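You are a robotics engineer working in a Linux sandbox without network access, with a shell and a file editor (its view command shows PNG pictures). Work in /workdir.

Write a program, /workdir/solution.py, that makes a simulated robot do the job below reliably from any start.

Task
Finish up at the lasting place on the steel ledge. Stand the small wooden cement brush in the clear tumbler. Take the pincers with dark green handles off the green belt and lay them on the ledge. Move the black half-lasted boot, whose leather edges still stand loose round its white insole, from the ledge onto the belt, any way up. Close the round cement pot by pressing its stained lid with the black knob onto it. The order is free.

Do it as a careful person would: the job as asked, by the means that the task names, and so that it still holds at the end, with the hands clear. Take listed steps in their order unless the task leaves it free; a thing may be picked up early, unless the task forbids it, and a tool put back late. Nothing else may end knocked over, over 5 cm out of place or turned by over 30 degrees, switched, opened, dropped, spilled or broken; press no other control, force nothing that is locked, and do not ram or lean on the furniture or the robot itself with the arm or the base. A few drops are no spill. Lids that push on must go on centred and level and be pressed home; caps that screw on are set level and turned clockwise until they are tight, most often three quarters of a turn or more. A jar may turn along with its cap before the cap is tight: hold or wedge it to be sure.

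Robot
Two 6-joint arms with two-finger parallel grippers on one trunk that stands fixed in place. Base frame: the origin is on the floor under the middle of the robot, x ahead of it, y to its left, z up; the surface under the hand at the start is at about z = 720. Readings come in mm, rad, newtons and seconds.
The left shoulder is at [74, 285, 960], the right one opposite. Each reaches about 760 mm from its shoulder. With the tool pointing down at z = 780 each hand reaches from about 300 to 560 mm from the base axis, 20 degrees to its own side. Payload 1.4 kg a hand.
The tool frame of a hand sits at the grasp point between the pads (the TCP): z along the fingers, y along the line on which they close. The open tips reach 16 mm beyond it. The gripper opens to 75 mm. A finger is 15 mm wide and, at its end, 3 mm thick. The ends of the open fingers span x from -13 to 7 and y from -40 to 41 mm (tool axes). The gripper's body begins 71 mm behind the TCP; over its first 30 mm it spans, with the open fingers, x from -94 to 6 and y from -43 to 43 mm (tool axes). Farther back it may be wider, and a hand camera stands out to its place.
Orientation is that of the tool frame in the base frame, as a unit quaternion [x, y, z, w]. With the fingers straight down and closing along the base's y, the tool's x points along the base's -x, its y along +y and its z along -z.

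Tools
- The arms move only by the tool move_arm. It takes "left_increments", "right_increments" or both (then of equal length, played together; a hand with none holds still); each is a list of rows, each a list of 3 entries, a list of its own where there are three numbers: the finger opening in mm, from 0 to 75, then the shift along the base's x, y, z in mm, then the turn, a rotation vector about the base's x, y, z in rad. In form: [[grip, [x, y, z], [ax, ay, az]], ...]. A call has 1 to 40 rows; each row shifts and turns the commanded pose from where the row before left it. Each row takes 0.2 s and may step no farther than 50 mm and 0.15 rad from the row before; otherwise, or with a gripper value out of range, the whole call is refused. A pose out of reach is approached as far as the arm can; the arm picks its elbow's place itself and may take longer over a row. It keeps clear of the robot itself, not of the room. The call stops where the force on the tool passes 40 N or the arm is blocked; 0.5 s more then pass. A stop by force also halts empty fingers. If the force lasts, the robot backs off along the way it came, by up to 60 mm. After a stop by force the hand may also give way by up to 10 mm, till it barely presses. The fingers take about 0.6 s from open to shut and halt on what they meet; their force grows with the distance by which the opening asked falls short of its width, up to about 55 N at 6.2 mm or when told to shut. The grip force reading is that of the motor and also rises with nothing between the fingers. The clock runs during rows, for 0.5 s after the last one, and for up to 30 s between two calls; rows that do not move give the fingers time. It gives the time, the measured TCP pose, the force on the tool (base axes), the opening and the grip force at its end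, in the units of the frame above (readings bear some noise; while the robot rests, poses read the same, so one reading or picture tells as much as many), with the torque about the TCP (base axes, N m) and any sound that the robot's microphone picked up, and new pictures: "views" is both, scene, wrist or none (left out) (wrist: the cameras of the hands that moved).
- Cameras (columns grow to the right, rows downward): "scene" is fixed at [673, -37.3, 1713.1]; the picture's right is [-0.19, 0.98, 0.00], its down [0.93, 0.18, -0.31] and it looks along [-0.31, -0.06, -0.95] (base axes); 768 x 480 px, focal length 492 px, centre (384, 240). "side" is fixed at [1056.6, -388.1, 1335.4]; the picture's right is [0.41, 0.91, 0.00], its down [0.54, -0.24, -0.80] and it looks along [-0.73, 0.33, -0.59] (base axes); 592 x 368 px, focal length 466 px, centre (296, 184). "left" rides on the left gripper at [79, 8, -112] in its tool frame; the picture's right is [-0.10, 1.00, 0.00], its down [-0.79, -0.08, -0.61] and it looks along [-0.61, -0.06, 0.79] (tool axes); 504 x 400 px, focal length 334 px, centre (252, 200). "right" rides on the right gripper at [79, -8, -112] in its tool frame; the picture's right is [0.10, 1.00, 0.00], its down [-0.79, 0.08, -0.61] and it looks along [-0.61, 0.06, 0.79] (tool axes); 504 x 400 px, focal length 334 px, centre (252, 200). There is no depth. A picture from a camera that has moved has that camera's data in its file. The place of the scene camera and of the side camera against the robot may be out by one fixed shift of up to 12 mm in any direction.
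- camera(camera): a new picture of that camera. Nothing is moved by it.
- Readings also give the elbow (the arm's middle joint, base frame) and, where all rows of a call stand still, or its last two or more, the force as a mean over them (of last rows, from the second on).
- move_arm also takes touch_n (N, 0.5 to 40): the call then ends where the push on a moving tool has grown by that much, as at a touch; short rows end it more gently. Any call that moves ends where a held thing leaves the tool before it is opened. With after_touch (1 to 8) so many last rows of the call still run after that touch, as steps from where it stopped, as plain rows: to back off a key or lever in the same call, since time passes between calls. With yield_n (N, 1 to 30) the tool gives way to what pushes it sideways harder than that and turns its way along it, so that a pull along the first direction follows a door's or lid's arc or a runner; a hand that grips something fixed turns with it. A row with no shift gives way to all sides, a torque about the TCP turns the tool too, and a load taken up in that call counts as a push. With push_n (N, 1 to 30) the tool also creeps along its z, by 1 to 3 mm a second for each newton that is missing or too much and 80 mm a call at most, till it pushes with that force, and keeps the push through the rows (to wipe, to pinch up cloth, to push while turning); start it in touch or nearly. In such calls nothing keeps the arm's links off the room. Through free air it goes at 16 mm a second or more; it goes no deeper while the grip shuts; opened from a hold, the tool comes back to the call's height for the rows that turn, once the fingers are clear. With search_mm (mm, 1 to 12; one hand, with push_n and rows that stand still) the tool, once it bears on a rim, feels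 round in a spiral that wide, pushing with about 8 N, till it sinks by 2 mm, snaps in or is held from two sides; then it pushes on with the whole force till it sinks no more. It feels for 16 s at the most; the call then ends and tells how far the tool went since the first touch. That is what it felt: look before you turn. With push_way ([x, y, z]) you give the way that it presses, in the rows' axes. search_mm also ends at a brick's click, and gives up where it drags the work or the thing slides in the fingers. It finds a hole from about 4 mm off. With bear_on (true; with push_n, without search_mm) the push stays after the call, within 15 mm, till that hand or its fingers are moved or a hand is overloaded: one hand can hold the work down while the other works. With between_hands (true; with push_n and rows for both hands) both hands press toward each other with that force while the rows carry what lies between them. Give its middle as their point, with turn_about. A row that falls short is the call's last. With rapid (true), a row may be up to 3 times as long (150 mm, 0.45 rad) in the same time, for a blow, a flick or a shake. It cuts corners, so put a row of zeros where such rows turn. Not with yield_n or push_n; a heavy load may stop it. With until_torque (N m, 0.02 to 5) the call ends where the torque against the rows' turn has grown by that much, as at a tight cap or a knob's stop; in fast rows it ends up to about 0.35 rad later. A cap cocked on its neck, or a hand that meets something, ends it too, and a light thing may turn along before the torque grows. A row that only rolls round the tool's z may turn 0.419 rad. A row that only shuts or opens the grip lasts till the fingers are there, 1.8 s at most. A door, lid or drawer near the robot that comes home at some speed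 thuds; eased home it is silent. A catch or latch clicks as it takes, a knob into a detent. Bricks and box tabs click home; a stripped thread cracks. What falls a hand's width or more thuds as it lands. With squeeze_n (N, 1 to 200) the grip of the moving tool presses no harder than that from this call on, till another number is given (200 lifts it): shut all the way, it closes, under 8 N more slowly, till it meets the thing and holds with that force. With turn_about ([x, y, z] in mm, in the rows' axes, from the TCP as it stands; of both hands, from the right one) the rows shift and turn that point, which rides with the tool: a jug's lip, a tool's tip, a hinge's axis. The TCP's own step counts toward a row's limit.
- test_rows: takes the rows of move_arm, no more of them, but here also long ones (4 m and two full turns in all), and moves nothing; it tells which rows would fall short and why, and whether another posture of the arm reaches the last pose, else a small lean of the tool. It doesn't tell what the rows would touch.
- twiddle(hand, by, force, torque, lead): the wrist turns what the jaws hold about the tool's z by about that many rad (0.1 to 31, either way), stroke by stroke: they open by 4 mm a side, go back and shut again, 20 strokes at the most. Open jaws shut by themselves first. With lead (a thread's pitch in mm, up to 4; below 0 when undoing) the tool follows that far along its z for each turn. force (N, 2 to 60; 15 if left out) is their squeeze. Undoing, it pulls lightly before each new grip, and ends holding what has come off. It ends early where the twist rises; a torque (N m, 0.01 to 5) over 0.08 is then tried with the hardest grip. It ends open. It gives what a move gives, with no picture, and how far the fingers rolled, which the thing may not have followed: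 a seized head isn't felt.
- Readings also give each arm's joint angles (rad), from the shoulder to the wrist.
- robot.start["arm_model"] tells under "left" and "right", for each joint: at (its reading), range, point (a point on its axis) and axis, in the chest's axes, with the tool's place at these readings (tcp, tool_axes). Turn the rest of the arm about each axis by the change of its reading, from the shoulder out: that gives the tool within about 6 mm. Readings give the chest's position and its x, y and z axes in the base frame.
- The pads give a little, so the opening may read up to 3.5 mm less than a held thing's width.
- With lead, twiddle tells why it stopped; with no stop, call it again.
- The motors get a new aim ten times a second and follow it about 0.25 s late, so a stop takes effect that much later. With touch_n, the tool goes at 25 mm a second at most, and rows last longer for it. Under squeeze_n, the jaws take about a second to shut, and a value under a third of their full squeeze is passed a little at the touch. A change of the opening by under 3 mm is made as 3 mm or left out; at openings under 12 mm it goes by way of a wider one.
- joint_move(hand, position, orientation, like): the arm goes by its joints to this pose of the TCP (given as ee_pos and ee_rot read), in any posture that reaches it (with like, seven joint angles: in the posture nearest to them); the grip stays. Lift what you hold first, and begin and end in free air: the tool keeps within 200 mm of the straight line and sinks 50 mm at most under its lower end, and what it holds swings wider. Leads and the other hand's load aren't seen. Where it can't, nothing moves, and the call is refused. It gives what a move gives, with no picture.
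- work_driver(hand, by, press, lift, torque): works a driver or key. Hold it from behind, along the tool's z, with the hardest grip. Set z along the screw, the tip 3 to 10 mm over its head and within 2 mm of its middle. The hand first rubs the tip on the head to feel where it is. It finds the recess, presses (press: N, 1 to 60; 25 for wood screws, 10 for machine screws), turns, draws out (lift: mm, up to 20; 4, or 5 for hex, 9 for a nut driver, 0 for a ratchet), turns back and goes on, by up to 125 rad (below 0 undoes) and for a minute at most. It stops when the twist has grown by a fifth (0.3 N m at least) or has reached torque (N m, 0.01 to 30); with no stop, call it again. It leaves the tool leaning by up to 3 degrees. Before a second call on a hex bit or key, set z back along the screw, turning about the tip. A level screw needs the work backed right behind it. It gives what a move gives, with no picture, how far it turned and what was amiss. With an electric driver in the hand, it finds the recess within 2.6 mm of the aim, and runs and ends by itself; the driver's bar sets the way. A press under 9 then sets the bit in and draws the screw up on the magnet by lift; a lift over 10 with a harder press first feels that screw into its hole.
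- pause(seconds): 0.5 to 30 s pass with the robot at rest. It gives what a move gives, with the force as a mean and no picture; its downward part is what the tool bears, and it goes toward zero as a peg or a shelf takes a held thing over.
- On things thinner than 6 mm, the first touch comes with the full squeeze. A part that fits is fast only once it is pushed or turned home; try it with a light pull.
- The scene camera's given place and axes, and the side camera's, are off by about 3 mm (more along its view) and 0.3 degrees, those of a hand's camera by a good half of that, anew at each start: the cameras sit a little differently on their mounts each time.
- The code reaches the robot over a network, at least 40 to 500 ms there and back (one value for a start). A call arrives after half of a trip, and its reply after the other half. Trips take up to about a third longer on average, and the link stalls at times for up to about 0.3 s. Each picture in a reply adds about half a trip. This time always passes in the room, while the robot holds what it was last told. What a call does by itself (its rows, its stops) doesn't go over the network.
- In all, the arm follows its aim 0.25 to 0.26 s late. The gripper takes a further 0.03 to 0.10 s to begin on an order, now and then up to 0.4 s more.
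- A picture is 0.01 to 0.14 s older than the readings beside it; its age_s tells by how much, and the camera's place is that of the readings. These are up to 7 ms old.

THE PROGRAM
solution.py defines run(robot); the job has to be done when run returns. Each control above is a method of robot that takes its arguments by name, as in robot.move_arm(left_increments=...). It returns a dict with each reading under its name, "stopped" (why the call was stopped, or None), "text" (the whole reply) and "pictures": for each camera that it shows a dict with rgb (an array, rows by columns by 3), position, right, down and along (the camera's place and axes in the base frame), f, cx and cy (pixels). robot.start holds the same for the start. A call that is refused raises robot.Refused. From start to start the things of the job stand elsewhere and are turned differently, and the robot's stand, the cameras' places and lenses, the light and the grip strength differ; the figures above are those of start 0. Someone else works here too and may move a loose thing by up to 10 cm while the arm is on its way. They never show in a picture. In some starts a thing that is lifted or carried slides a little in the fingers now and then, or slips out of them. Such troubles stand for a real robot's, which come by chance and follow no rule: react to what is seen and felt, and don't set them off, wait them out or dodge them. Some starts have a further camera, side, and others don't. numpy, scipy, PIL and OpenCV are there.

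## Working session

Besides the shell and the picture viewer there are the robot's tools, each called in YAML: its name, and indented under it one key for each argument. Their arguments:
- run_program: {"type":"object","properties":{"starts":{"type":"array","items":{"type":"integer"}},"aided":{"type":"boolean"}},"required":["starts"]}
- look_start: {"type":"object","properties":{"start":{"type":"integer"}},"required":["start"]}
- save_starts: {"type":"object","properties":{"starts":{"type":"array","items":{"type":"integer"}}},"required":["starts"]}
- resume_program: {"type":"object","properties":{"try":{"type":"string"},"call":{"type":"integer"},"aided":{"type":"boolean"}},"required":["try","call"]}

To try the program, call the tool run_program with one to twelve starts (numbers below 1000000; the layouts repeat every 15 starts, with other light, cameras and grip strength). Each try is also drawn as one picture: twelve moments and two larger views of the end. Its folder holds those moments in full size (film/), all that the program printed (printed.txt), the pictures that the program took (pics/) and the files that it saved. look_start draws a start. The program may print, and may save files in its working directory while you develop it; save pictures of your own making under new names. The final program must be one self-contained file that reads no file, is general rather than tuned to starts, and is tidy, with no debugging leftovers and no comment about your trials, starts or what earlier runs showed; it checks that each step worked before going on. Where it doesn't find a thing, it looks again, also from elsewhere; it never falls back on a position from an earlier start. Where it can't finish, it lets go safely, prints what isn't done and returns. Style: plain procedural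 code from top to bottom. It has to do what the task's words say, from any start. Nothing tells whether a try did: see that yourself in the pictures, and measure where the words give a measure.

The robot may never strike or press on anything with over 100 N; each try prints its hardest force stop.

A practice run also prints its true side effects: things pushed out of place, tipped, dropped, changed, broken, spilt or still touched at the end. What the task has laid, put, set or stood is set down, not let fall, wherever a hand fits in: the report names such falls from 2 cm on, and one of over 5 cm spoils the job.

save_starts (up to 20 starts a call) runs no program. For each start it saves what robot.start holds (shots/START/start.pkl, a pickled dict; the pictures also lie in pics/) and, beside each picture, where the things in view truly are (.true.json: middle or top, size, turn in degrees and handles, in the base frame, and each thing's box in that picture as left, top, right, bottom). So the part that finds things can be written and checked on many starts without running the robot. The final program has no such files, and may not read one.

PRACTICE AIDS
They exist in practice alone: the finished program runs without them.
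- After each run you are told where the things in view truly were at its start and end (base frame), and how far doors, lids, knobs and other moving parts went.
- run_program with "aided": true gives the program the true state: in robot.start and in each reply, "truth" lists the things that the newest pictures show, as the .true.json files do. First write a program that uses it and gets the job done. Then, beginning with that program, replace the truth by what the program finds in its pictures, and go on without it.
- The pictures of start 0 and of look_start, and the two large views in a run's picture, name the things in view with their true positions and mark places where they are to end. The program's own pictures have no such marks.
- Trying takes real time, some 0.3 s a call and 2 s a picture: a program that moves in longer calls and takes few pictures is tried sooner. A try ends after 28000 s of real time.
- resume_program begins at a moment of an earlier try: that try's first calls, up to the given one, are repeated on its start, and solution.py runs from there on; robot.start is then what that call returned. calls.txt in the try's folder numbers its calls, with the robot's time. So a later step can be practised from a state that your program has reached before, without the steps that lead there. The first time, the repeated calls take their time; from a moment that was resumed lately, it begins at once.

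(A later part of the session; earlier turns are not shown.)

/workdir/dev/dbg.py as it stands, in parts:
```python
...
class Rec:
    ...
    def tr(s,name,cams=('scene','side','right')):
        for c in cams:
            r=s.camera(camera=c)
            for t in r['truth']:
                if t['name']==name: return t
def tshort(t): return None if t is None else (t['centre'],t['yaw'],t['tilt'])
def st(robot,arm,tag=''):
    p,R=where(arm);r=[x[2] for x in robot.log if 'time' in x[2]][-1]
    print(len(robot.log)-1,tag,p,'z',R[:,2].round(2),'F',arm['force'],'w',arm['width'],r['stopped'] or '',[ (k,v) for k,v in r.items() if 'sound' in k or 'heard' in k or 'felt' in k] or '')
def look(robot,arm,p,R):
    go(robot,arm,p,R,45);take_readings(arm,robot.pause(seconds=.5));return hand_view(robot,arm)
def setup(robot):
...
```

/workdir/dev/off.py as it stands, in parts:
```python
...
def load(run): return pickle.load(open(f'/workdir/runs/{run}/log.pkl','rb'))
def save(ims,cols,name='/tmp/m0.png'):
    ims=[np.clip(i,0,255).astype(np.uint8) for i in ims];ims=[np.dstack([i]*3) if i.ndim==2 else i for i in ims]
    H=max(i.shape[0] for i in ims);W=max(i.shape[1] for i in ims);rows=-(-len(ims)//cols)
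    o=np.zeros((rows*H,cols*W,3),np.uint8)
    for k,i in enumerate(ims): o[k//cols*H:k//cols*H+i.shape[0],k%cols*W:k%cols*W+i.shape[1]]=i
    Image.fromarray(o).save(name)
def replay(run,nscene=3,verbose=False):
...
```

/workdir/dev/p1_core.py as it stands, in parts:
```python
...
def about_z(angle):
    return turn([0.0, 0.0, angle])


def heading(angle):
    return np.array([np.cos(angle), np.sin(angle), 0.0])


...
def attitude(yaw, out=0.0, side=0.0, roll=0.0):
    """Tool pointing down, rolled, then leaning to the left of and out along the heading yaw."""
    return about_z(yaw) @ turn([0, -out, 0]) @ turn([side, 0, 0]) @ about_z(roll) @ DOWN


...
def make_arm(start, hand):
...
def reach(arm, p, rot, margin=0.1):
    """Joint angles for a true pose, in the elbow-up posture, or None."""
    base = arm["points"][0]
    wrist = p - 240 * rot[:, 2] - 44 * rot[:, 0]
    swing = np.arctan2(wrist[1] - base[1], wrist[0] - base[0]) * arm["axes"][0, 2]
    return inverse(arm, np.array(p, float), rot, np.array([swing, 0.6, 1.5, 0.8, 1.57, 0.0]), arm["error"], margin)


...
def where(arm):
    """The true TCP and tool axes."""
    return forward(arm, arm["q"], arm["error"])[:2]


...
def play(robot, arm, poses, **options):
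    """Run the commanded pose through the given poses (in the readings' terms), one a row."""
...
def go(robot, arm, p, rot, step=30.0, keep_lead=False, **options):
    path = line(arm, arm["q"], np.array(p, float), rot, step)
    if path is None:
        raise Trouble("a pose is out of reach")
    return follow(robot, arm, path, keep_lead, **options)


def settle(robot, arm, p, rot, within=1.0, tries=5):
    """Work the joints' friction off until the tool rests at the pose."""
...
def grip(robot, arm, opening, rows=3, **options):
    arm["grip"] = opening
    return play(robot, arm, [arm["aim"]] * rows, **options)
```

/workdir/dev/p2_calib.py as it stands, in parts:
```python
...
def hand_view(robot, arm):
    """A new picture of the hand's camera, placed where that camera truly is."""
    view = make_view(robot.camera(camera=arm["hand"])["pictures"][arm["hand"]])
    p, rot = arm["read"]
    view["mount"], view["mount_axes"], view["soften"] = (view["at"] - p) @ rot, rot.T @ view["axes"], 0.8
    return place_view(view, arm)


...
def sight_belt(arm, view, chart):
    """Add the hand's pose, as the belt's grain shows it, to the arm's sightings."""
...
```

```bash
cd /workdir/dev; cat exp5.py; cat > /tmp/v.py <<'E'
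exec(open('/workdir/dev/off.py').read())
L=load('007_start0')
for i,(n,k,r) in enumerate(L):
    if r.get('pictures'): print(i,n,list(r['pictures']))
E
python /tmp/v.py; cat /workdir/runs/007_start0/printed.txt; cat /workdir/shots/0/pics/*scene.true.json | head -c 3000
```

```text
def run(robot):
    robot=Rec(robot)
    try: body(robot)
    finally: robot.save()
def body(robot):
    arm,chart=setup(robot);off=np.array([5,-3.5,0])
    lid=np.array([510,-400,750.])+off;R=attitude(-.2,.15)
    sight_belt(arm,look(robot,arm,lid+[-40,0,90],R),chart)
    grip(robot,arm,45);go(robot,arm,lid+[0,0,25],R);settle(robot,arm,lid+[0,0,25],R);st(robot,arm,'above')
    go(robot,arm,lid,R,8,True);settle(robot,arm,lid,R);st(robot,arm,'at');hand_view(robot,arm)
    grip(robot,arm,0,5);st(robot,arm,'shut');hand_view(robot,arm);print(tshort(robot.tr('cement pot lid')))
    p0,R0=where(arm)
    go(robot,arm,p0+[0,0,90],R0,15);st(robot,arm,'up');hand_view(robot,arm);print(tshort(robot.tr('cement pot lid')))
    pot=np.array([279,-411,782.])+off;R=about_z(-.2)@R0;d=about_z(-.2)@(p0-[*lid[:2],716])
    for h in(45,20,6):
        go(robot,arm,pot+d+[0,0,h],R,20);settle(robot,arm,pot+d+[0,0,h],R);st(robot,arm,'over');hand_view(robot,arm);print(tshort(robot.tr('cement pot lid')))
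    for h in(0,-5,-10,-15,-20):
        go(robot,arm,pot+d+[0,0,h],R,3,h==0) if h==0 else play(robot,arm,[(arm['aim'][0]-[0,0,2.5*k],arm['aim'][1]) for k in(1,2)])
        st(robot,arm,f'down {h}');print(tshort(robot.tr('cement pot lid')),tshort(robot.T['cement pot']))
    r=play(robot,arm,[arm['aim']]*10,push_n=28,push_way=[0,0,-1]);print(r['text'][:20],r['text'].split('chest axes')[1][50:]);st(robot,arm,'push');print(tshort(robot.tr('cement pot lid')))
    arm['aim']=arm['read'];grip(robot,arm,45);st(robot,arm,'open');p,R=where(arm);go(robot,arm,p+[0,0,70],R);hand_view(robot,arm);print(tshort(robot.tr('cement pot lid')))
    # boot
    R=attitude(0,0,0,-np.pi/2);b=np.array([270,-260,755.])+off
    grip(robot,arm,65);go(robot,arm,b+[0,0,110],R);go(robot,arm,b+[0,0,70],R);settle(robot,arm,b+[0,0,70],R);hand_view(robot,arm)
    go(robot,arm,b,R,12,True);st(robot,arm,'at toe');grip(robot,arm,0,6);st(robot,arm,'shut');hand_view(robot,arm);print(tshort(robot.tr('half-lasted boot')))
    for h in(15,30,50):
        go(robot,arm,b+[0,0,h],R,6);st(robot,arm,'lift');print(tshort(robot.tr('half-lasted boot')))
    hand_view(robot,arm);robot.camera(camera='side')
    go(robot,arm,b+[0,0,0],R,6);st(robot,arm,'back');print(tshort(robot.tr('half-lasted boot')))
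    grip(robot,arm,65);go(robot,arm,b+[0,0,110],R)
0 start ['scene', 'right', 'left', 'side']
4 camera ['scene']
5 camera ['scene']
6 camera ['scene']
10 camera ['right']
13 camera ['right']
16 camera ['right']
19 camera ['right']
22 camera ['right']
31 camera ['right']
33 camera ['right']
34 camera ['scene']
36 camera ['right']
37 camera ['scene']
42 camera ['right']
43 camera ['scene']
46 camera ['right']
47 camera ['scene']
50 camera ['right']
51 camera ['scene']
53 camera ['scene']
55 camera ['scene']
57 camera ['scene']
59 camera ['scene']
61 camera ['scene']
63 camera ['scene']
66 camera ['right']
67 camera ['scene']
76 camera ['right']
79 camera ['right']
80 camera ['scene']
82 camera ['scene']
84 camera ['scene']
86 camera ['scene']
87 camera ['right']
88 camera ['side']
90 camera ['scene']
25 above [ 515.4 -404.   774.8] z [ 0.1 -0.  -1. ] F [-3.8  0.1  0.7] w 45.0  
30 at [ 515.9 -403.8  749.9] z [ 0.1 -0.  -1. ] F [ 0.1 -0.6  0. ] w 45.0  
32 shut [ 515.9 -403.7  749.9] z [ 0.1 -0.  -1. ] F [-0.4 -0.3  0.3] w 22.6  
([510.0, -398.0, 734.0], 0.0, 1)
35 up [ 511.8 -402.9  830.6] z [ 0.1 -0.  -1. ] F [-5.7  1.3 -2.8] w 22.6  
([507.0, -397.0, 816.0], 0.0, 2)
41 over [ 284.6 -414.8  860.7] z [ 0.1 -0.1 -1. ] F [-0.2  0.9  0.1] w 22.6  
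([282.0, -412.0, 849.0], -12.0, 2)
45 over [ 284.5 -414.7  835.3] z [ 0.1 -0.1 -1. ] F [ 0.3 -0.6  1.3] w 22.6  
([282.0, -412.0, 823.0], -12.0, 2)
49 over [ 284.8 -414.9  820.9] z [ 0.1 -0.1 -1. ] F [ 1.  -0.2  1.9] w 22.6  
([283.0, -412.0, 809.0], -12.0, 2)
52 down 0 [ 285.3 -415.1  815.9] z [ 0.1 -0.1 -1. ] F [-1.8  0.8  1.2] w 22.6  
([283.0, -412.0, 804.0], -12.0, 2) ([279.0, -411.0, 751.0], -172.0, 0)
54 down -5 [ 286.  -415.6  812.6] z [ 0.1 -0.1 -1. ] F [-1.2 -0.2  1.8] w 22.6  
([284.0, -413.0, 801.0], -12.0, 2) ([279.0, -411.0, 751.0], -172.0, 0)
56 down -10 [ 286.9 -416.2  811.5] z [ 0.1 -0.1 -1. ] F [-2.   1.4  5.7] w 22.6  
([284.0, -414.0, 800.0], -12.0, 2) ([279.0, -411.0, 751.0], -172.0, 1)
58 down -15 [ 287.  -415.9  810.4] z [ 0.1 -0.1 -1. ] F [-1.5  1.2 10.6] w 22.6  
([285.0, -413.0, 799.0], -12.0, 1) ([279.0, -411.0, 751.0], -172.0, 0)
60 down -20 [ 287.5 -416.4  809.6] z [ 0.1 -0.1 -1. ] F [-1.4  1.4 15. ] w 22.6  
([285.0, -413.0, 799.0], -12.0, 2) ([279.0, -411.0, 751.0], -173.0, 0)
time: 75.3
left_ee_p 03, 0.0005, 1.0]]
62 push [ 287.8 -416.5  807. ] z [ 0.1 -0.1 -1. ] F [-2.7  1.7 29.7] w 22.6  
([286.0, -414.0, 799.0], -12.0, 4)
64 open [ 292.1 -410.5  807.7] z [ 0.2 -0.  -1. ] F [-1.3  4.7 28.2] w 44.0  
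([287.0, -414.0, 797.0], -12.0, 9)
77 at toe [ 275.8 -263.2  757.5] z [ 0.  0. -1.] F [ 0.7 -0.3  0.8] w 65.5  
78 shut [ 275.2 -263.4  757. ] z [ 0.  0. -1.] F [-2.2  0.   2.7] w 38.8  
([325.0, -181.0, 760.0], -90.0, 91)
81 lift [ 267.6 -267.2  767.2] z [-0. -0. -1.] F [-0.6 -0.7 -3.7] w 38.8  
([318.0, -186.0, 763.0], -91.0, 93)
83 lift [ 265.3 -270.4  780.7] z [-0. -0. -1.] F [ 0.   0.9 -6.5] w 38.6  
([316.0, -189.0, 770.0], -91.0, 93)
85 lift [ 262.4 -271.5  799.2] z [-0.1 -0.1 -1. ] F [-1.   0.  -5.8] w 38.5  
([314.0, -192.0, 781.0], -92.0, 92)
89 back [ 268.2 -267.8  757.2] z [-0. -0. -1.] F [ 0.9 -0.8  7.2] w 38.3  
([318.0, -185.0, 759.0], -90.0, 91)
{"time_s": 0.0, "things": [{"name": "cement brush", "centre": [457.0, -310.0, 720.0], "size": [19.0, 9.0, 170.0], "yaw": 0.0, "tilt": 90, "foot_top_z": [716.0, 725.0], "box": [233, 262, 314, 284]}, {"name": "tea glass", "top": [245.0, 147.0, 732.0], "size": [49.0, 49.0], "yaw": -98.0}, {"name": "lasting pincers", "centre": [604.0, -134.0, 724.0], "size": [217.0, 62.0, 18.0], "yaw": -177.0, "tilt": 1, "foot_top_z": [713.0, 735.0], "box": [316, 306, 363, 418]}, {"name": "steel ledge", "top": [307.0, 350.0, 720.0], "size": [200.0, 1700.0], "yaw": 0.0}, {"name": "half-lasted boot", "centre": [330.0, -181.0, 755.0], "size": [248.0, 91.0, 154.0], "yaw": -89.0, "tilt": 95, "foot_top_z": [693.0, 818.0], "box": [296, 173, 411, 268]}, {"name": "cement pot", "centre": [279.0, -411.0, 751.0], "size": [84.0, 84.0, 62.0], "yaw": -172.0, "tilt": 0, "foot_top_z": [720.0, 782.0], "box": [221, 156, 266, 203]}, {"name": "outer ball margin of the first open boot", "centre": [247.0, -203.0, 799.0], "handles": [[243.0, -207.0, 799.0]], "moves": "turns", "axis": [-0.01, 0.99, -0.13], "pivot": [255.0, -164.0, 796.0], "now": 72.0, "shut_open":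 [0.0, 125.0], "box": [326, 167, 363, 181]}, {"name": "outer heel margin of the first open boot", "centre": [246.0, -130.0, 790.0], "handles": [[242.0, -127.0, 788.0]], "moves": "turns", "axis": [-0.01, 0.99, -0.13], "pivot": [254.0, -88.0, 786.0], "now": 72.0, "shut_open": [0.0, 125.0], "box": [360, 174, 398, 189]}, {"name": "tumbler", "centre": [245.0, 147.0, 766.0], "size": [80.0, 78.0, 92.0], "yaw": -98.0, "tilt": 0, "foot_top_z": [720.0, 812.0], "box": [490, 182, 537, 233]}, {"name": "inner heel margin of the first open boot", "centre": [241.0, -135.0, 730.0], "handles": [[237.0, -132.0, 731.0]], "moves": "turns", "axis": [0.01, -1.0, 0.04], "pivot": [249.0, -94.0, 725.0], "now": 72.0, "shut_open": [0.0, 125.0]}, {"name": "lasted boot", "centre": [516.0, 116.0, 749.0], "size": [226.0, 83.0, 126.0], "yaw": 84.0, "tilt": 96, "foot_top_z": [693.0, 805.0], "box": [413, 292, 542, 365]}, {"name": "cement pot lid", "centre": [510.0, -400.0, 733.0], "size": [92.0, 92.0, 35.0], "yaw": 0.0, "tilt": 0, "foot_top_z": [716.0, 751.0], "box": [200, 266, 247, 311]}, {"name": "green pincer handle", "centre": [609.0, -109.0, 724.0], "handles": [[650.0, -88.0, 723.0]], "moves": "turns", "axis": [0.02, 0.0, 1.0], "pivot": [545.0, -140.0, 725.0], "now": 12.9, "shut_open": [0.0, 32.0], "box": [337, 303, 363, 435]}]}
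```

View /workdir/start0/pics/000_scene.png

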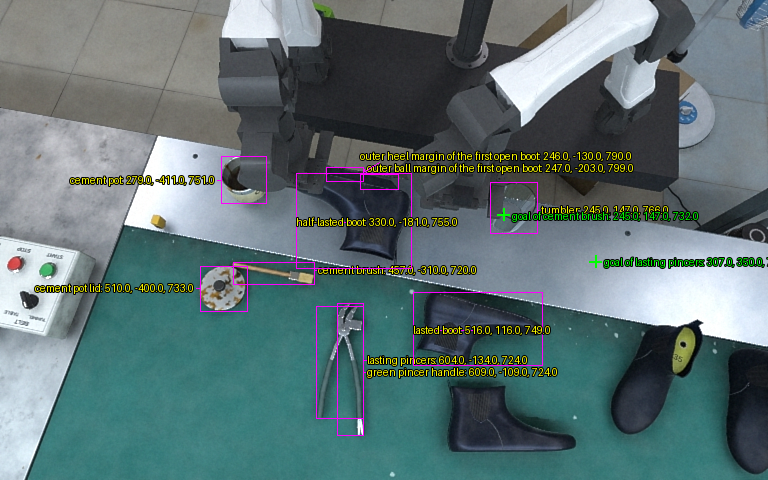

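```bash
cd /workdir/dev; cat > /tmp/v.py <<'E'
exec(open('/workdir/dev/off.py').read())
L=load('007_start0')
save([L[i][2]['pictures']['right']['rgb'] for i in (22,33,36,42,50,66)],3)
E
python /tmp/v.py && echo ok
```

```text
ok
```

View /tmp/m0.png

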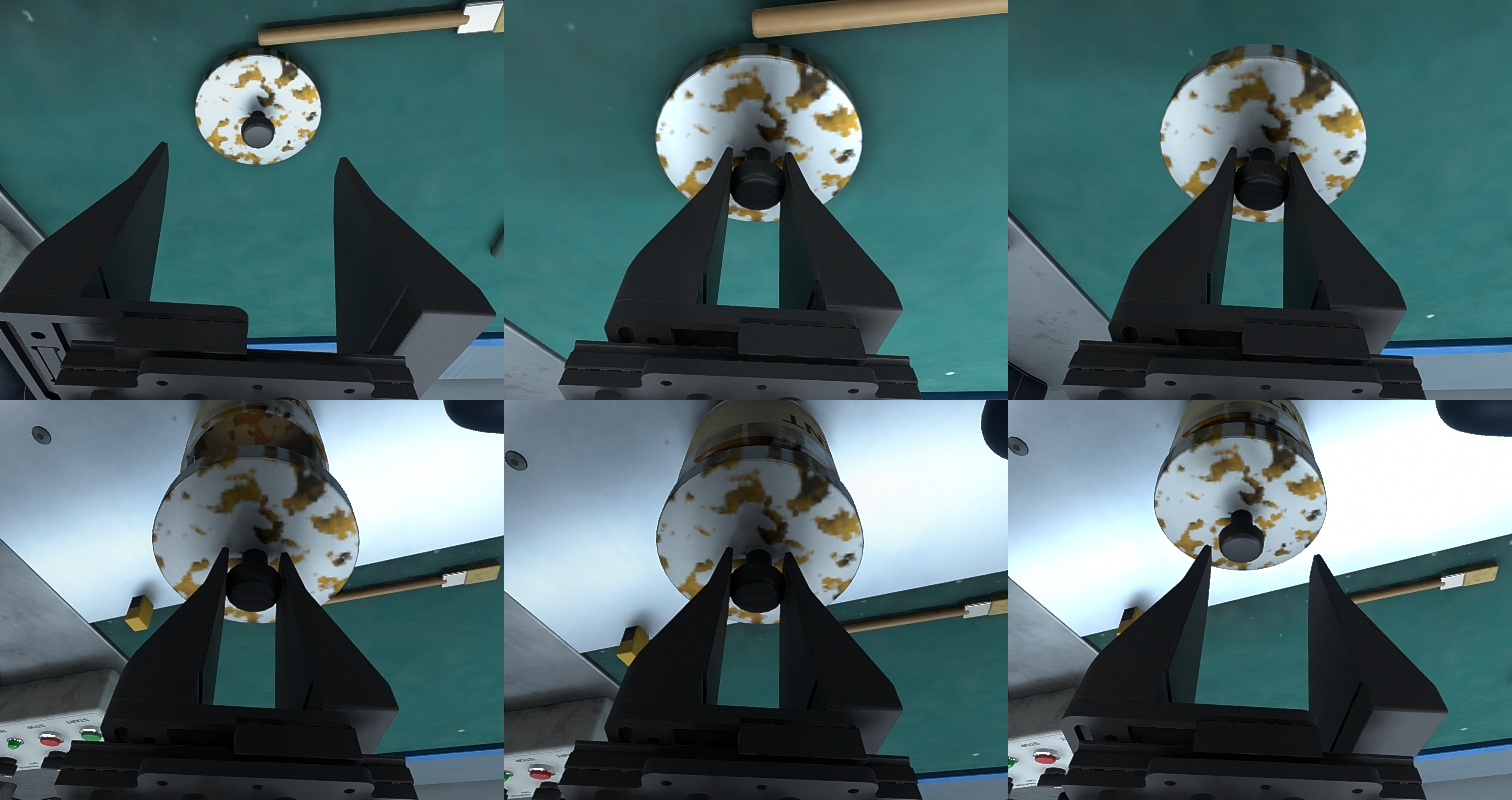

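```bash
cd /workdir/dev; cat > exp6.py <<'E'
def run(robot):
    robot=Rec(robot)
    try: body(robot)
    finally: robot.save()
def rel(robot,arm,d,n=1,**o):
    p,R=arm['aim'];return play(robot,arm,[(p+np.array(d)*k/n,R) for k in range(1,n+1)],**o)
def body(robot):
    arm,chart=setup(robot);off=np.array([5,-3.5,0])
    # brush
    al=np.radians(25);R=about_z(np.pi/2+np.pi)@attitude(0,-al);print(R.round(2))
    g=np.array([457,-310-50,716.])+off;tcp=g-16*R[:,2]
    grip(robot,arm,30);sight_belt(arm,look(robot,arm,tcp+[0,0,70],R),chart)
    go(robot,arm,tcp+[0,0,15],R);settle(robot,arm,tcp+[0,0,15],R);st(robot,arm,'above');hand_view(robot,arm)
    for k in range(7): rel(robot,arm,[0,0,-4],2);st(robot,arm,'dn')
    rel(robot,arm,[0,0,5],2);grip(robot,arm,0,5);st(robot,arm,'shut');hand_view(robot,arm);print(tshort(robot.tr('cement brush')))
    p0,R0=where(arm);go(robot,arm,p0+[0,0,60],R0,15);hand_view(robot,arm);st(robot,arm,'up');print(tshort(robot.tr('cement brush')))
    foot=R0.T@(np.array([457,-225,720.5])+off-p0)
    go(robot,arm,[440,-250,930],attitude(.2,.3,0,.8))
    yaw=np.arctan2(447,185);R=attitude(yaw,np.radians(52));tb=np.array([245,147,732.])+off
    go(robot,arm,tb+[60,-100,130]-R@foot,R);hand_view(robot,arm)
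    p=tb-R@foot
    go(robot,arm,p+[0,0,105],R);settle(robot,arm,p+[0,0,105],R);hand_view(robot,arm);st(robot,arm,'over');print(tshort(robot.tr('cement brush')))
    go(robot,arm,p+[0,0,40],R,15);settle(robot,arm,p+[0,0,40],R);hand_view(robot,arm);go(robot,arm,p+[0,0,2],R,8,True);settle(robot,arm,p+[0,0,2],R);st(robot,arm,'in');hand_view(robot,arm);robot.camera(camera='side');print(tshort(robot.tr('cement brush')))
    grip(robot,arm,30,4);print(tshort(robot.tr('cement brush')));go(robot,arm,p-70*R[:,2],R,15);hand_view(robot,arm);print(tshort(robot.tr('cement brush')))
    go(robot,arm,[400,-150,950],attitude(.4,.4))
    # lid
    lid=np.array([510,-400,750.])+off;R=attitude(-.2,.15)
    sight_belt(arm,look(robot,arm,lid+[-40,0,90],R),chart)
    grip(robot,arm,45);go(robot,arm,lid+[0,0,25],R);settle(robot,arm,lid+[0,0,25],R)
    go(robot,arm,lid,R,8,True);settle(robot,arm,lid,R)
    grip(robot,arm,0,5);p0,R0=where(arm)
    go(robot,arm,p0+[0,0,90],R0,15)
    pot=np.array([279,-411,782.]);R=about_z(-.2)@R0;p=pot+off+about_z(-.2)@(p0-[*lid[:2],716])+[0,0,8]
    go(robot,arm,p+[0,0,20],R,20);go(robot,arm,p,R,10)
    for k in range(3):
        settle(robot,arm,p,R,.6);c=robot.tr('cement pot lid');print(tshort(c));p[:2]=where(arm)[0][:2]+pot[:2]-c['centre'][:2]
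    hand_view(robot,arm);st(robot,arm,'centred')
    for k in range(8):
        p[2]-=4;go(robot,arm,p,R,2,True);st(robot,arm,'dn');print(tshort(robot.tr('cement pot lid')))
        if arm['force'][2]>25: break
    r=play(robot,arm,[arm['aim']]*10,push_n=30,push_way=[0,0,-1]);print(r['text'].split('chest axes')[1][80:],list(r));st(robot,arm,'push');print(tshort(robot.tr('cement pot lid')),tshort(robot.T['cement pot']));hand_view(robot,arm)
    for k in range(4):
        if arm['force'][2]<4: break
        rel(robot,arm,[0,0,arm['force'][2]*.7],3);st(robot,arm,'ease')
    grip(robot,arm,45);st(robot,arm,'open');rel(robot,arm,[0,0,70],4);hand_view(robot,arm);print(tshort(robot.tr('cement pot lid')),tshort(robot.T['cement pot']))
E
cat p1_core.py p2_calib.py dbg.py exp6.py > ../solution.py
```

```text
(no output)
```

run_program:
  starts: [0]
  aided: true

```text
start 0: the program ran to its end; ended at 155 s after 125 calls; force stops 0; side effects: none; picture: runs/008_start0/film.png
truly, at the start (base frame, mm): cement brush middle [457.0, -310.0, 720.0], turned 0.0 degrees; tea glass top [245.0, 147.0, 732.0], turned -98.0 degrees; lasting pincers middle [604.0, -134.0, 724.0], turned -177.0 degrees; steel ledge top [307.0, 350.0, 720.0], turned 0.0 degrees; half-lasted boot middle [330.0, -181.0, 755.0], turned -89.0 degrees; cement pot middle [279.0, -411.0, 751.0], turned -172.0 degrees; outer ball margin of the first open boot middle [247.0, -203.0, 799.0], turned to 72.0 degrees (shut 0.0, open 125.0); outer heel margin of the first open boot middle [246.0, -130.0, 790.0], turned to 72.0 degrees (shut 0.0, open 125.0); tumbler middle [245.0, 147.0, 766.0], turned -98.0 degrees; inner heel margin of the first open boot middle [241.0, -135.0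, 730.0], turned to 72.0 degrees (shut 0.0, open 125.0); lasted boot middle [516.0, 116.0, 749.0], turned 84.0 degrees; cement pot lid middle [510.0, -400.0, 733.0], turned 0.0 degrees; green pincer handle middle [609.0, -109.0, 724.0], turned to 12.9 degrees (shut 0.0, open 32.0)
truly, at the end (base frame, mm): cement brush middle [253.0, 169.0, 802.0], turned 160.0 degrees; tea glass top [245.0, 147.0, 732.0], turned -98.0 degrees; lasting pincers middle [604.0, -134.0, 724.0], turned -177.0 degrees; steel ledge top [307.0, 350.0, 720.0], turned 0.0 degrees; half-lasted boot middle [330.0, -181.0, 755.0], turned -89.0 degrees; cement pot middle [280.0, -412.0, 751.0], turned -172.0 degrees; cement pot lid middle [280.0, -412.0, 792.0], turned -11.0 degrees; outer ball margin of the first open boot middle [247.0, -203.0, 799.0], turned to 72.0 degrees (shut 0.0, open 125.0); outer heel margin of the first open boot middle [246.0, -130.0, 790.0], turned to 72.0 degrees (shut 0.0, open 125.0); inner heel margin of the first open boot middle [241.0, -135.0, 730.0], turned to 72.0 degrees (shut 0.0, open 125.0); flask cap middle [152.0, 722.0, 636.0], turned 0.0 degrees; lasted boot middle [526.0, 446.0, 779.0], turned -19.0 degrees; lasted boot middle [543.0, 638.0, 779.0], turned 2.0 degrees; start button middle [551.0, -717.0, 788.0], slid to -0.0 (shut 0.0, open 4.0)
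truly, parts that move: outer ball margin of the first open boot turns from 0 (shut) to 125 (open) degrees: 72 at the start, 72 to 72 on the way, 72 at the end; outer heel margin of the first open boot turns from 0 (shut) to 125 (open) degrees: 72 at the start, 72 to 72 on the way, 72 at the end; inner heel margin of the first open boot turns from 0 (shut) to 125 (open) degrees: 72 at the start, 72 to 72 on the way, 72 at the end; green pincer handle turns from 0 (shut) to 32 (open) degrees: 12.9 at the start, 12.9 to 12.9 on the way, 12.9 at the end; start button slides from 0 (shut) to 4 (open) mm: -0 at the start, -0 to -0 on the way, -0 at the end; belt direction switch turns from -40 (shut) to 40 (open) degrees: -40 at the start, -40 to -40 on the way, -40 at the end; stop button slides from 0 (shut) to 4 (open) mm: -0 at the start, -0 to -0 on the way, -0 at the end; line lamp switch turns from -12 (shut) to 12 (open) degrees: 12 at the start, 12 to 12 on the way, 12 at the end
  
35 shut [ 464.8 -369.9  736.6] z [ 0.   0.5 -0.9] F [-2.8  0.5  5.8] w 7.6  
([458.0, -310.0, 720.0], 1.0, 90)
39 up [ 460.3 -370.9  764.2] z [-0.   0.4 -0.9] F [ 0.7 -1.5 -1.9] w 7.4  
([454.0, -312.0, 746.0], 1.0, 89)
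47 over [251.2 156.7 979.1] z [ 0.3  0.7 -0.6] F [-1.4 -3.5 -0.5] w 7.4  
([240.0, 159.0, 911.0], 161.0, 15)
60 in [251.7 161.7 881.1] z [ 0.3  0.7 -0.6] F [0.7 1.1 5. ] w 7.6  
([242.0, 163.0, 815.0], 162.0, 15)
([253.0, 169.0, 802.0], 160.0, 37)
([253.0, 169.0, 802.0], 160.0, 37)
([282.0, -412.0, 810.0], -11.0, 2)
([278.0, -411.0, 810.0], -11.0, 2)
([279.0, -411.0, 810.0], -11.0, 2)
100 centred [ 280.9 -413.7  823.6] z [ 0.1 -0.1 -1. ] F [ 0.9  1.1 -0.3] w 22.6  
101 dn [ 283.1 -414.7  821.7] z [ 0.1 -0.1 -1. ] F [ 0.4 -0.1  1.7] w 22.6  
([281.0, -412.0, 809.0], -11.0, 2)
103 dn [ 280.  -413.4  814.5] z [ 0.1 -0.1 -1. ] F [0.1 0.  1.3] w 22.6  
([278.0, -410.0, 801.0], -11.0, 2)
105 dn [ 281.2 -413.4  811.3] z [ 0.1 -0.1 -1. ] F [ 0.8 -0.9  1.2] w 22.6  
([279.0, -411.0, 798.0], -11.0, 2)
107 dn [ 281.2 -413.5  809.2] z [ 0.1 -0.1 -1. ] F [-0.5  0.   0.9] w 22.6  
([280.0, -411.0, 796.0], -11.0, 2)
109 dn [ 281.5 -413.9  805.9] z [ 0.1 -0.1 -1. ] F [-0.2  0.6  5.1] w 22.6  
([280.0, -411.0, 793.0], -11.0, 2)
111 dn [ 281.9 -413.8  805.4] z [ 0.1 -0.1 -1. ] F [-2.  -0.3 12.9] w 22.6  
([280.0, -411.0, 793.0], -11.0, 2)
113 dn [ 282.1 -413.7  804.5] z [ 0.1 -0.1 -1. ] F [-4.5  1.2 23.4] w 22.6  
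([280.0, -411.0, 792.0], -11.0, 1)
115 dn [ 280.1 -414.2  800.8] z [ 0.1 -0.1 -1. ] F [-5.9  0.5 34.5] w 22.6  
([280.0, -412.0, 792.0], -11.0, 0)
 ['stopped', 'text', 'time', 'left_ee_pos', 'left_ee_rot', 'left_contact_force', 'left_mean force', 'left_ft_torque', 'left_width', 'left_grip_force', 'left_joint angles', 'left_elbow', 'right_ee_pos', 'right_ee_rot', 'right_contact_force', 'right_mean force', 'right_ft_torque', 'right_width', 'right_grip_force', 'right_joint angles', 'right_elbow', "right joints allow a turn about the tool's z of", 'chest position', 'chest axes', 'truth', 'pictures']
117 push [ 280.1 -414.2  800.9] z [ 0.1 -0.1 -1. ] F [-5.8  1.1 31.8] w 22.6  
([280.0, -412.0, 792.0], -11.0, 0) ([280.0, -412.0, 751.0], -172.0, 0)
120 ease [ 281.7 -414.4  804.4] z [ 0.1 -0.1 -1. ] F [-1.  -2.6  9.1] w 22.6  
121 ease [ 281.7 -414.3  804.7] z [ 0.1 -0.1 -1. ] F [ 0.  -3.   2.3] w 22.6  
122 open [ 280.8 -414.3  804.5] z [ 0.1 -0.1 -1. ] F [-1.  -0.3  1.5] w 44.6  
([280.0, -412.0, 792.0], -11.0, 0) ([280.0, -412.0, 751.0], -172.0, 0)
```

```bash
cd /workdir/dev; head -16 ../runs/008_start0/printed.txt; tail -14 ../runs/008_start0/calls.txt | cut -c1-200; cat > /tmp/v.py <<'E'
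exec(open('/workdir/dev/off.py').read())
L=load('008_start0')
print([(i,list(r['pictures'])[0][:2]) for i,(n,k,r) in enumerate(L) if r.get('pictures')])
for i in (113,115,117): print(i,L[i][2]['text'][-260:].replace('\n',' | '))
H=[i for i,(n,k,r) in enumerate(L) if i and 'right' in r['pictures']]
save([cv2.resize(L[i][2]['pictures']['right']['rgb'],None,fx=.75,fy=.75,interpolation=cv2.INTER_AREA) for i in [H[k] for k in (4,6,7,8,9,11,12,16)]],4)
E
python /tmp/v.py
```

```text
[[ 0.   1.   0. ]
 [ 0.9 -0.   0.4]
 [ 0.4  0.  -0.9]]
25 above [ 462.7 -369.9  745.4] z [ 0.   0.4 -0.9] F [-3.8  2.4  2. ] w 30.5  
27 dn [ 460.9 -369.2  740.9] z [-0.   0.4 -0.9] F [-2.9  1.6  2.3] w 30.5  
28 dn [ 461.  -369.3  740.7] z [-0.   0.4 -0.9] F [-3.6  1.7  3.2] w 30.4  
29 dn [ 461.4 -369.   740.4] z [-0.   0.4 -0.9] F [-4.8  1.7  4.8] w 30.4  
30 dn [ 461.7 -368.6  740.2] z [ 0.   0.4 -0.9] F [-4.8  2.6  6.1] w 30.4  
31 dn [ 462.1 -368.2  740. ] z [ 0.   0.5 -0.9] F [-2.7  0.9  6.7] w 30.4  
32 dn [ 462.2 -367.7  739.7] z [ 0.   0.5 -0.9] F [-5.5  1.4  8.8] w 30.4  
33 dn [ 462.3 -367.7  739.5] z [ 0.   0.5 -0.9] F [-5.5  1.6  9.7] w 30.2  
35 shut [ 464.8 -369.9  736.6] z [ 0.   0.5 -0.9] F [-2.8  0.5  5.8] w 7.6  
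([458.0, -310.0, 720.0], 1.0, 90)
39 up [ 460.3 -370.9  764.2] z [-0.   0.4 -0.9] F [ 0.7 -1.5 -1.9] w 7.4  
([454.0, -312.0, 746.0], 1.0, 89)
47 over [251.2 156.7 979.1] z [ 0.3  0.7 -0.6] F [-1.4 -3.5 -0.5] w 7.4  
112 139.4 s camera
113 141.5 s move_arm
114 141.8 s camera
115 144.1 s move_arm
116 144.3 s camera
117 147.4 s move_arm
118 147.6 s camera
119 148.1 s camera
120 149.6 s move_arm
121 151.0 s move_arm
122 152.6 s move_arm
123 154.1 s move_arm
124 154.4 s camera
125 154.7 s camera
[(0, 'sc'), (4, 'sc'), (5, 'sc'), (6, 'sc'), (10, 'ri'), (13, 'ri'), (16, 'ri'), (19, 'ri'), (23, 'ri'), (26, 'ri'), (36, 'ri'), (37, 'sc'), (39, 'ri'), (40, 'sc'), (43, 'ri'), (47, 'ri'), (48, 'sc'), (54, 'ri'), (61, 'ri'), (62, 'si'), (63, 'sc'), (65, 'sc'), (67, 'ri'), (68, 'sc'), (72, 'ri'), (90, 'sc'), (96, 'sc'), (99, 'sc'), (100, 'ri'), (102, 'sc'), (104, 'sc'), (106, 'sc'), (108, 'sc'), (110, 'sc'), (112, 'sc'), (114, 'sc'), (116, 'sc'), (118, 'sc'), (119, 'ri'), (124, 'ri'), (125, 'sc')]
113 469, 0.168, 0.0, 2.395, 0.415, 1.567, -0.033] | right_elbow: [117.0, -329.0, 1220.2] | right joints allow a turn about the tool's z of: [2.269, -2.094] | chest position: [-0.3, 0.2, 960.2] | chest axes: [[1.0, 0.0, 0.0003], [0.0, 1.0, -0.0003], [-0.0003, 0.0003, 1.0]]
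115 475, 0.185, 0.0, 2.395, 0.412, 1.567, -0.033] | right_elbow: [121.0, -331.0, 1220.1] | right joints allow a turn about the tool's z of: [2.269, -2.094] | chest position: [-0.4, 0.5, 960.2] | chest axes: [[1.0, 0.0, 0.0005], [0.0, 1.0, -0.0005], [-0.0005, 0.0005, 1.0]]
117 473, 0.183, 0.0, 2.395, 0.412, 1.569, -0.033] | right_elbow: [121.0, -331.0, 1220.1] | right joints allow a turn about the tool's z of: [2.269, -2.094] | chest position: [-0.4, 0.4, 960.2] | chest axes: [[1.0, 0.0, 0.0004], [0.0, 1.0, -0.0005], [-0.0004, 0.0005, 1.0]]
```

View /tmp/m0.png

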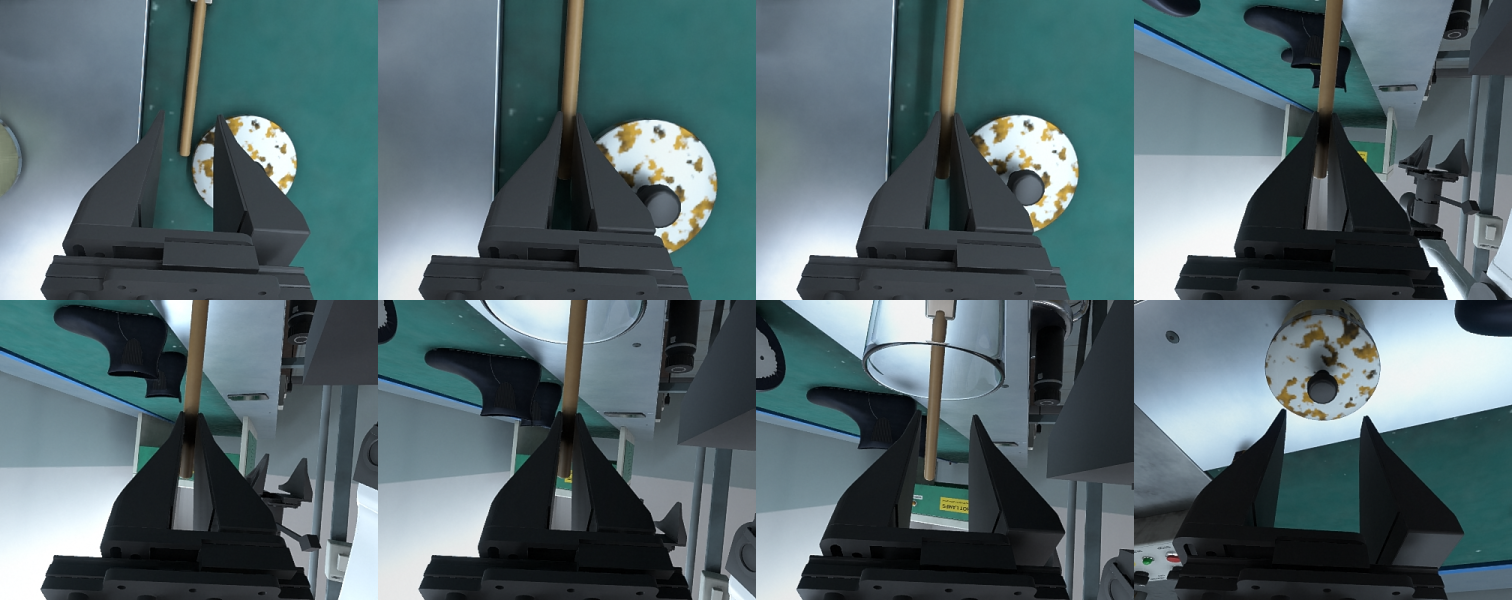

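```bash
cd /workdir/dev; cat > /tmp/v.py <<'E'
exec(open('/workdir/dev/off.py').read())
L=load('008_start0')
ks=set()
for i,(n,k,r) in enumerate(L):
    for l in r['text'].split('\n'):
        h=l.split(':')[0]
        if h not in ks: ks.add(h);print(i,l[:150]) if i>0 else 0
L,sc,chart,arm,views=replay('008_start0');pickle.dump(arm['error'],open('/tmp/err0.pkl','wb'));print(list(arm['error'].round(5)))
E
python /tmp/v.py
```

```text
1 left joints allow a turn about the tool's z of: [2.094, -2.269]
3 right joints allow a turn about the tool's z of: [2.269, -2.094]
4 taken
9 left_mean force: [-0.55, -2.63, -1.42]
9 right_mean force: [-4.74, 0.34, -1.39]
66 right hand out of reach, approached as far as the arm can: row 1 (row 1: the arm would meet the robot's body; short by 10.0 mm and 0.017 rad)
[np.float64(-0.01188), np.float64(-0.0077), np.float64(0.01622), np.float64(-0.00659), np.float64(-0.00331), np.float64(-0.04821), np.float64(-0.01065), np.float64(0.00599), np.float64(-0.00031), np.float64(0.67729), np.float64(-0.38148), np.float64(-0.97287), np.float64(7.58791), np.float64(1.22651), np.float64(-0.25193), np.float64(0.00278), np.float64(-0.02004), np.float64(0.01663)]
```

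```bash
cd /workdir/dev; cat >> dbg.py <<'E'
def rel(robot,arm,d,n=1,**o):
    p,R=arm['aim'];return play(robot,arm,[(p+np.array(d)*k/n,R) for k in range(1,n+1)],**o)
ERR0=np.array([-0.01188,-0.0077,0.01622,-0.00659,-0.00331,-0.04821,-0.01065,0.00599,-0.00031,0.67729,-0.38148,-0.97287,7.58791,1.22651,-0.25193,0.00278,-0.02004,0.01663])
def resumed(robot):
    import pickle as pk
    s=dict(robot.start)
    if 'arm_model' not in s: s['arm_model']=pk.load(open('/workdir/shots/0/start.pkl','rb'))['arm_model']
    arm=make_arm(s,'right');arm['error']=ERR0;return arm
def run(robot):
    robot=Rec(robot)
    try: body(robot)
    finally: robot.save()
E
cat > exp7.py <<'E'
def body(robot):
    arm=resumed(robot);arm['grip']=0;off=np.array([5,-3.5,0])
    for k in range(4):
        rel(robot,arm,[0,0,5],3);st(robot,arm,'pull');print(tshort(robot.tr('cement pot lid')),tshort(robot.T['cement pot']))
    rel(robot,arm,[0,0,-20],8);st(robot,arm,'back');print(tshort(robot.tr('cement pot lid')),tshort(robot.T['cement pot']))
    grip(robot,arm,45);rel(robot,arm,[0,0,90],4)
    # pincers to the right part of the belt
    yaw=np.radians(-177);piv=np.array([545,-140,716.])+off;g=piv-35*heading(yaw)+about_z(yaw)@[0,-8,0]
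    for out in(.35,.45,.55):
        R=attitude(yaw+np.pi+.1,out);tcp=g+[0,0,1]-16*R[:,2]+[0,0,13*np.sin(out)]
        if reach(arm,tcp+[0,0,60],R) is not None: break
    print(out);grip(robot,arm,70);go(robot,arm,[470,-250,900],attitude(0,.3));go(robot,arm,tcp+[0,0,60],R);hand_view(robot,arm);go(robot,arm,tcp+[0,0,20],R);settle(robot,arm,tcp+[0,0,20],R);hand_view(robot,arm)
    go(robot,arm,tcp,R,6,True);settle(robot,arm,tcp,R,1,2);st(robot,arm,'at');grip(robot,arm,0,6);st(robot,arm,'shut');hand_view(robot,arm);print(tshort(robot.tr('lasting pincers')),robot.T['green pincer handle']['now'])
    p0,R0=where(arm);go(robot,arm,p0+[0,0,50],R0,10);st(robot,arm,'up');hand_view(robot,arm);print(tshort(robot.tr('lasting pincers')),robot.T['green pincer handle']['now'])
    R=about_z(-.5)@R0;p=np.array([500,-440,p0[2]]);go(robot,arm,p+[0,0,50],R,20);hand_view(robot,arm);print(tshort(robot.tr('lasting pincers')))
    go(robot,arm,p+[0,0,8],R,10);settle(robot,arm,p+[0,0,8],R);go(robot,arm,p,R,4,True);settle(robot,arm,p,R,1,2);st(robot,arm,'down');print(tshort(robot.tr('lasting pincers')))
    grip(robot,arm,60);go(robot,arm,p+[0,0,90],R,20);hand_view(robot,arm);print(tshort(robot.tr('lasting pincers')),robot.T['green pincer handle']['now'])
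    # boot
    R=attitude(0,0,0,-np.pi/2);b=np.array([270,-260,755.])+off
    go(robot,arm,[400,-330,900],attitude(0,0,0,-.8));grip(robot,arm,65);go(robot,arm,b+[0,0,110],R);go(robot,arm,b+[0,0,70],R);settle(robot,arm,b+[0,0,70],R)
    go(robot,arm,b,R,12,True);settle(robot,arm,b,R,2);grip(robot,arm,0,6);st(robot,arm,'shut')
    for k in range(8):
        go(robot,arm,b+[30*k,0,25],attitude(0,.02*k,0,-np.pi/2),6);st(robot,arm,'drag');print(tshort(robot.tr('half-lasted boot')))
    hand_view(robot,arm);R=attitude(0,.14,0,-np.pi/2);go(robot,arm,b+[210,0,0],R,6);st(robot,arm,'down');print(tshort(robot.tr('half-lasted boot')))
    grip(robot,arm,65);go(robot,arm,b+[210,0,110],R);print(tshort(robot.tr('half-lasted boot')))
E
cat p1_core.py p2_calib.py dbg.py exp7.py > ../solution.py
```

```text
(no output)
```

resume_program:
  try: "008_start0"
  call: 121
  aided: true

```text
start 0: the program ran to its end; ended at 241 s after 76 calls; force stops 0; side effects: none; picture: runs/009_start0/film.png
truly, at the start (base frame, mm): cement brush middle [457.0, -310.0, 720.0], turned 0.0 degrees; tea glass top [245.0, 147.0, 732.0], turned -98.0 degrees; lasting pincers middle [604.0, -134.0, 724.0], turned -177.0 degrees; steel ledge top [307.0, 350.0, 720.0], turned 0.0 degrees; half-lasted boot middle [330.0, -181.0, 755.0], turned -89.0 degrees; cement pot middle [279.0, -411.0, 751.0], turned -172.0 degrees; outer ball margin of the first open boot middle [247.0, -203.0, 799.0], turned to 72.0 degrees (shut 0.0, open 125.0); outer heel margin of the first open boot middle [246.0, -130.0, 790.0], turned to 72.0 degrees (shut 0.0, open 125.0); tumbler middle [245.0, 147.0, 766.0], turned -98.0 degrees; inner heel margin of the first open boot middle [241.0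, -135.0, 730.0], turned to 72.0 degrees (shut 0.0, open 125.0); lasted boot middle [516.0, 116.0, 749.0], turned 84.0 degrees; cement pot lid middle [510.0, -400.0, 733.0], turned 0.0 degrees; green pincer handle middle [609.0, -109.0, 724.0], turned to 12.9 degrees (shut 0.0, open 32.0)
truly, at the end (base frame, mm): cement brush middle [253.0, 169.0, 802.0], turned 160.0 degrees; tea glass top [245.0, 147.0, 732.0], turned -98.0 degrees; lasting pincers middle [533.0, -444.0, 724.0], turned 161.0 degrees; steel ledge top [307.0, 350.0, 720.0], turned 0.0 degrees; half-lasted boot middle [534.0, -180.0, 751.0], turned -85.0 degrees; cement pot middle [275.0, -409.0, 751.0], turned -172.0 degrees; outer ball margin of the first open boot middle [453.0, -208.0, 796.0], turned to 74.5 degrees (shut 0.0, open 125.0); outer heel margin of the first open boot middle [447.0, -135.0, 786.0], turned to 71.8 degrees (shut 0.0, open 125.0); inner heel margin of the first open boot middle [442.0, -141.0, 726.0], turned to 70.0 degrees (shut 0.0, open 125.0); green pincer handle middle [546.0, -438.0, 724.0], turned to -0.0 degrees (shut 0.0, open 32.0); cement pot lid middle [275.0, -409.0, 792.0], turned -11.0 degrees; lasted boot middle [516.0, 116.0, 749.0], turned 84.0 degrees; flask cap middle [152.0, 722.0, 636.0], turned 0.0 degrees; lasted boot middle [526.0, 446.0, 779.0], turned -19.0 degrees; lasted boot middle [543.0, 638.0, 779.0], turned 2.0 degrees
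truly, parts that move: outer ball margin of the first open boot turns from 0 (shut) to 125 (open) degrees: 72 at the start, 71.8 to 74.5 on the way, 74.5 at the end; outer heel margin of the first open boot turns from 0 (shut) to 125 (open) degrees: 72 at the start, 71.8 to 72 on the way, 71.8 at the end; inner heel margin of the first open boot turns from 0 (shut) to 125 (open) degrees: 72 at the start, 66.3 to 72.1 on the way, 70 at the end; green pincer handle turns from 0 (shut) to 32 (open) degrees: 12.9 at the start, -0 to 12.9 on the way, -0 at the end; start button slides from 0 (shut) to 4 (open) mm: -0 at the start, -0 to -0 on the way, -0 at the end; belt direction switch turns from -40 (shut) to 40 (open) degrees: -40 at the start, -40 to -40 on the way, -40 at the end; stop button slides from 0 (shut) to 4 (open) mm: -0 at the start, -0 to -0 on the way, -0 at the end
1 pull [ 280.9 -414.2  805.2] z [ 0.1 -0.1 -1. ] F [ 2.4 -2.7 -1.7] w 22.6  
([279.0, -411.0, 792.0], -11.0, 0) ([279.0, -412.0, 751.0], -172.0, 0)
3 pull [ 275.5 -410.9  807.7] z [ 0.1 -0.1 -1. ] F [ 1.7 -1.5 -4. ] w 22.6  
([273.0, -408.0, 794.0], -11.0, 1) ([272.0, -408.0, 753.0], -172.0, 1)
5 pull [ 272.3 -409.9  811.7] z [ 0.1 -0.1 -1. ] F [ 0.6 -0.1 -5. ] w 22.6  
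([270.0, -407.0, 798.0], -11.0, 2) ([269.0, -406.0, 757.0], -172.0, 2)
7 pull [ 272.4 -410.1  816.2] z [ 0.1 -0.1 -1. ] F [ 0.5  0.2 -5.2] w 22.6  
([270.0, -407.0, 803.0], -11.0, 2) ([269.0, -406.0, 762.0], -172.0, 2)
9 back [ 277.2 -412.4  805.2] z [ 0.1 -0.1 -1. ] F [-1.4 -0.3  3.1] w 22.6  
([275.0, -409.0, 792.0], -11.0, 1) ([275.0, -410.0, 752.0], -172.0, 1)
0.35
20 at [ 578.7 -133.9  736. ] z [ 0.3  0.1 -0.9] F [-4.7 -0.9  1.9] w 69.6  
21 shut [ 580.5 -135.4  736.1] z [ 0.3  0.1 -0.9] F [-4.4 -1.5  1.4] w 27.4  
([605.0, -127.0, 724.0], -178.0, 1) -0.0
24 up [ 561.4 -141.5  756. ] z [ 0.3  0.  -1. ] F [-1.4 -0.3 -7.2] w 26.9  
([584.0, -133.0, 738.0], -176.0, 8) -0.0
([529.0, -428.0, 774.0], 160.0, 24)
38 down [ 501.1 -440.4  735.9] z [ 0.3 -0.1 -0.9] F [ 0.2 -0.2 -2.3] w 25.3  
([533.0, -444.0, 724.0], 161.0, 1)
([533.0, -444.0, 724.0], 161.0, 1) -0.0
54 shut [ 274.9 -263.4  754.9] z [-0.  0. -1.] F [-1.8  0.8  2.3] w 38.6  
55 drag [ 271.9 -274.   777.5] z [-0.  -0.1 -1. ] F [ 3.  -0.2 -8. ] w 38.5  
([323.0, -192.0, 770.0], -90.0, 92)
57 drag [ 297.5 -275.6  779.9] z [-0.  -0.1 -1. ] F [-3.9 -0.7 -1.8] w 38.4  
([346.0, -193.0, 771.0], -89.0, 92)
59 drag [ 331.5 -267.2  776.6] z [ 0. -0. -1.] F [-3.7 -0.9 -1.8] w 38.4  
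([382.0, -186.0, 773.0], -92.0, 88)
61 drag [ 362.7 -266.4  776.8] z [ 0.1 -0.  -1. ] F [-4.8  0.1 -1.2] w 38.4  
([413.0, -184.0, 775.0], -92.0, 87)
63 drag [ 390.  -263.3  776.9] z [ 0.1  0.  -1. ] F [-4.5 -1.4 -2.1] w 38.3  
([440.0, -181.0, 776.0], -92.0, 86)
65 drag [ 418.2 -261.4  775.1] z [ 0.1  0.  -1. ] F [ 1.7 -0.6 -2.5] w 38.3  
([468.0, -178.0, 776.0], -91.0, 86)
67 drag [ 449.3 -263.   773.5] z [ 0.1  0.  -1. ] F [-7.5  0.1 -1.6] w 38.3  
([498.0, -179.0, 774.0], -92.0, 84)
69 drag [ 472.  -263.2  771.3] z [ 0.1  0.  -1. ] F [-6.5 -0.9 -1.7] w 38.2  
([517.0, -177.0, 772.0], -89.0, 85)
72 down [ 477.8 -265.2  753.2] z [ 0.1  0.  -1. ] F [-3.4 -2.5  1.3] w 38.2  
([521.0, -180.0, 764.0], -88.0, 84)
([534.0, -180.0, 751.0], -85.0, 95)
```

```bash
cd /workdir/dev
cat > /tmp/v.py <<'E'
exec(open('/workdir/dev/off.py').read())
L=load('009_start0')
H=[i for i,(n,k,r) in enumerate(L) if i and 'right' in r['pictures']];print(H)
for i in H: print(i,L[i-1][2].get('right_ee_pos'))
save([cv2.resize(L[i][2]['pictures']['right']['rgb'],None,fx=.75,fy=.75,interpolation=cv2.INTER_AREA) for i in [H[k] for k in (0,2,4,6)]],4)
E
python /tmp/v.py
```

```text
[16, 19, 22, 25, 28, 42, 71]
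16 [566.8, -128.2, 797.5]
19 [569.7, -127.8, 754.1]
22 [570.5, -128.9, 734.0]
25 [551.4, -135.2, 753.9]
28 [497.7, -420.7, 793.7]
42 [500.7, -438.3, 821.0]
71 None
```

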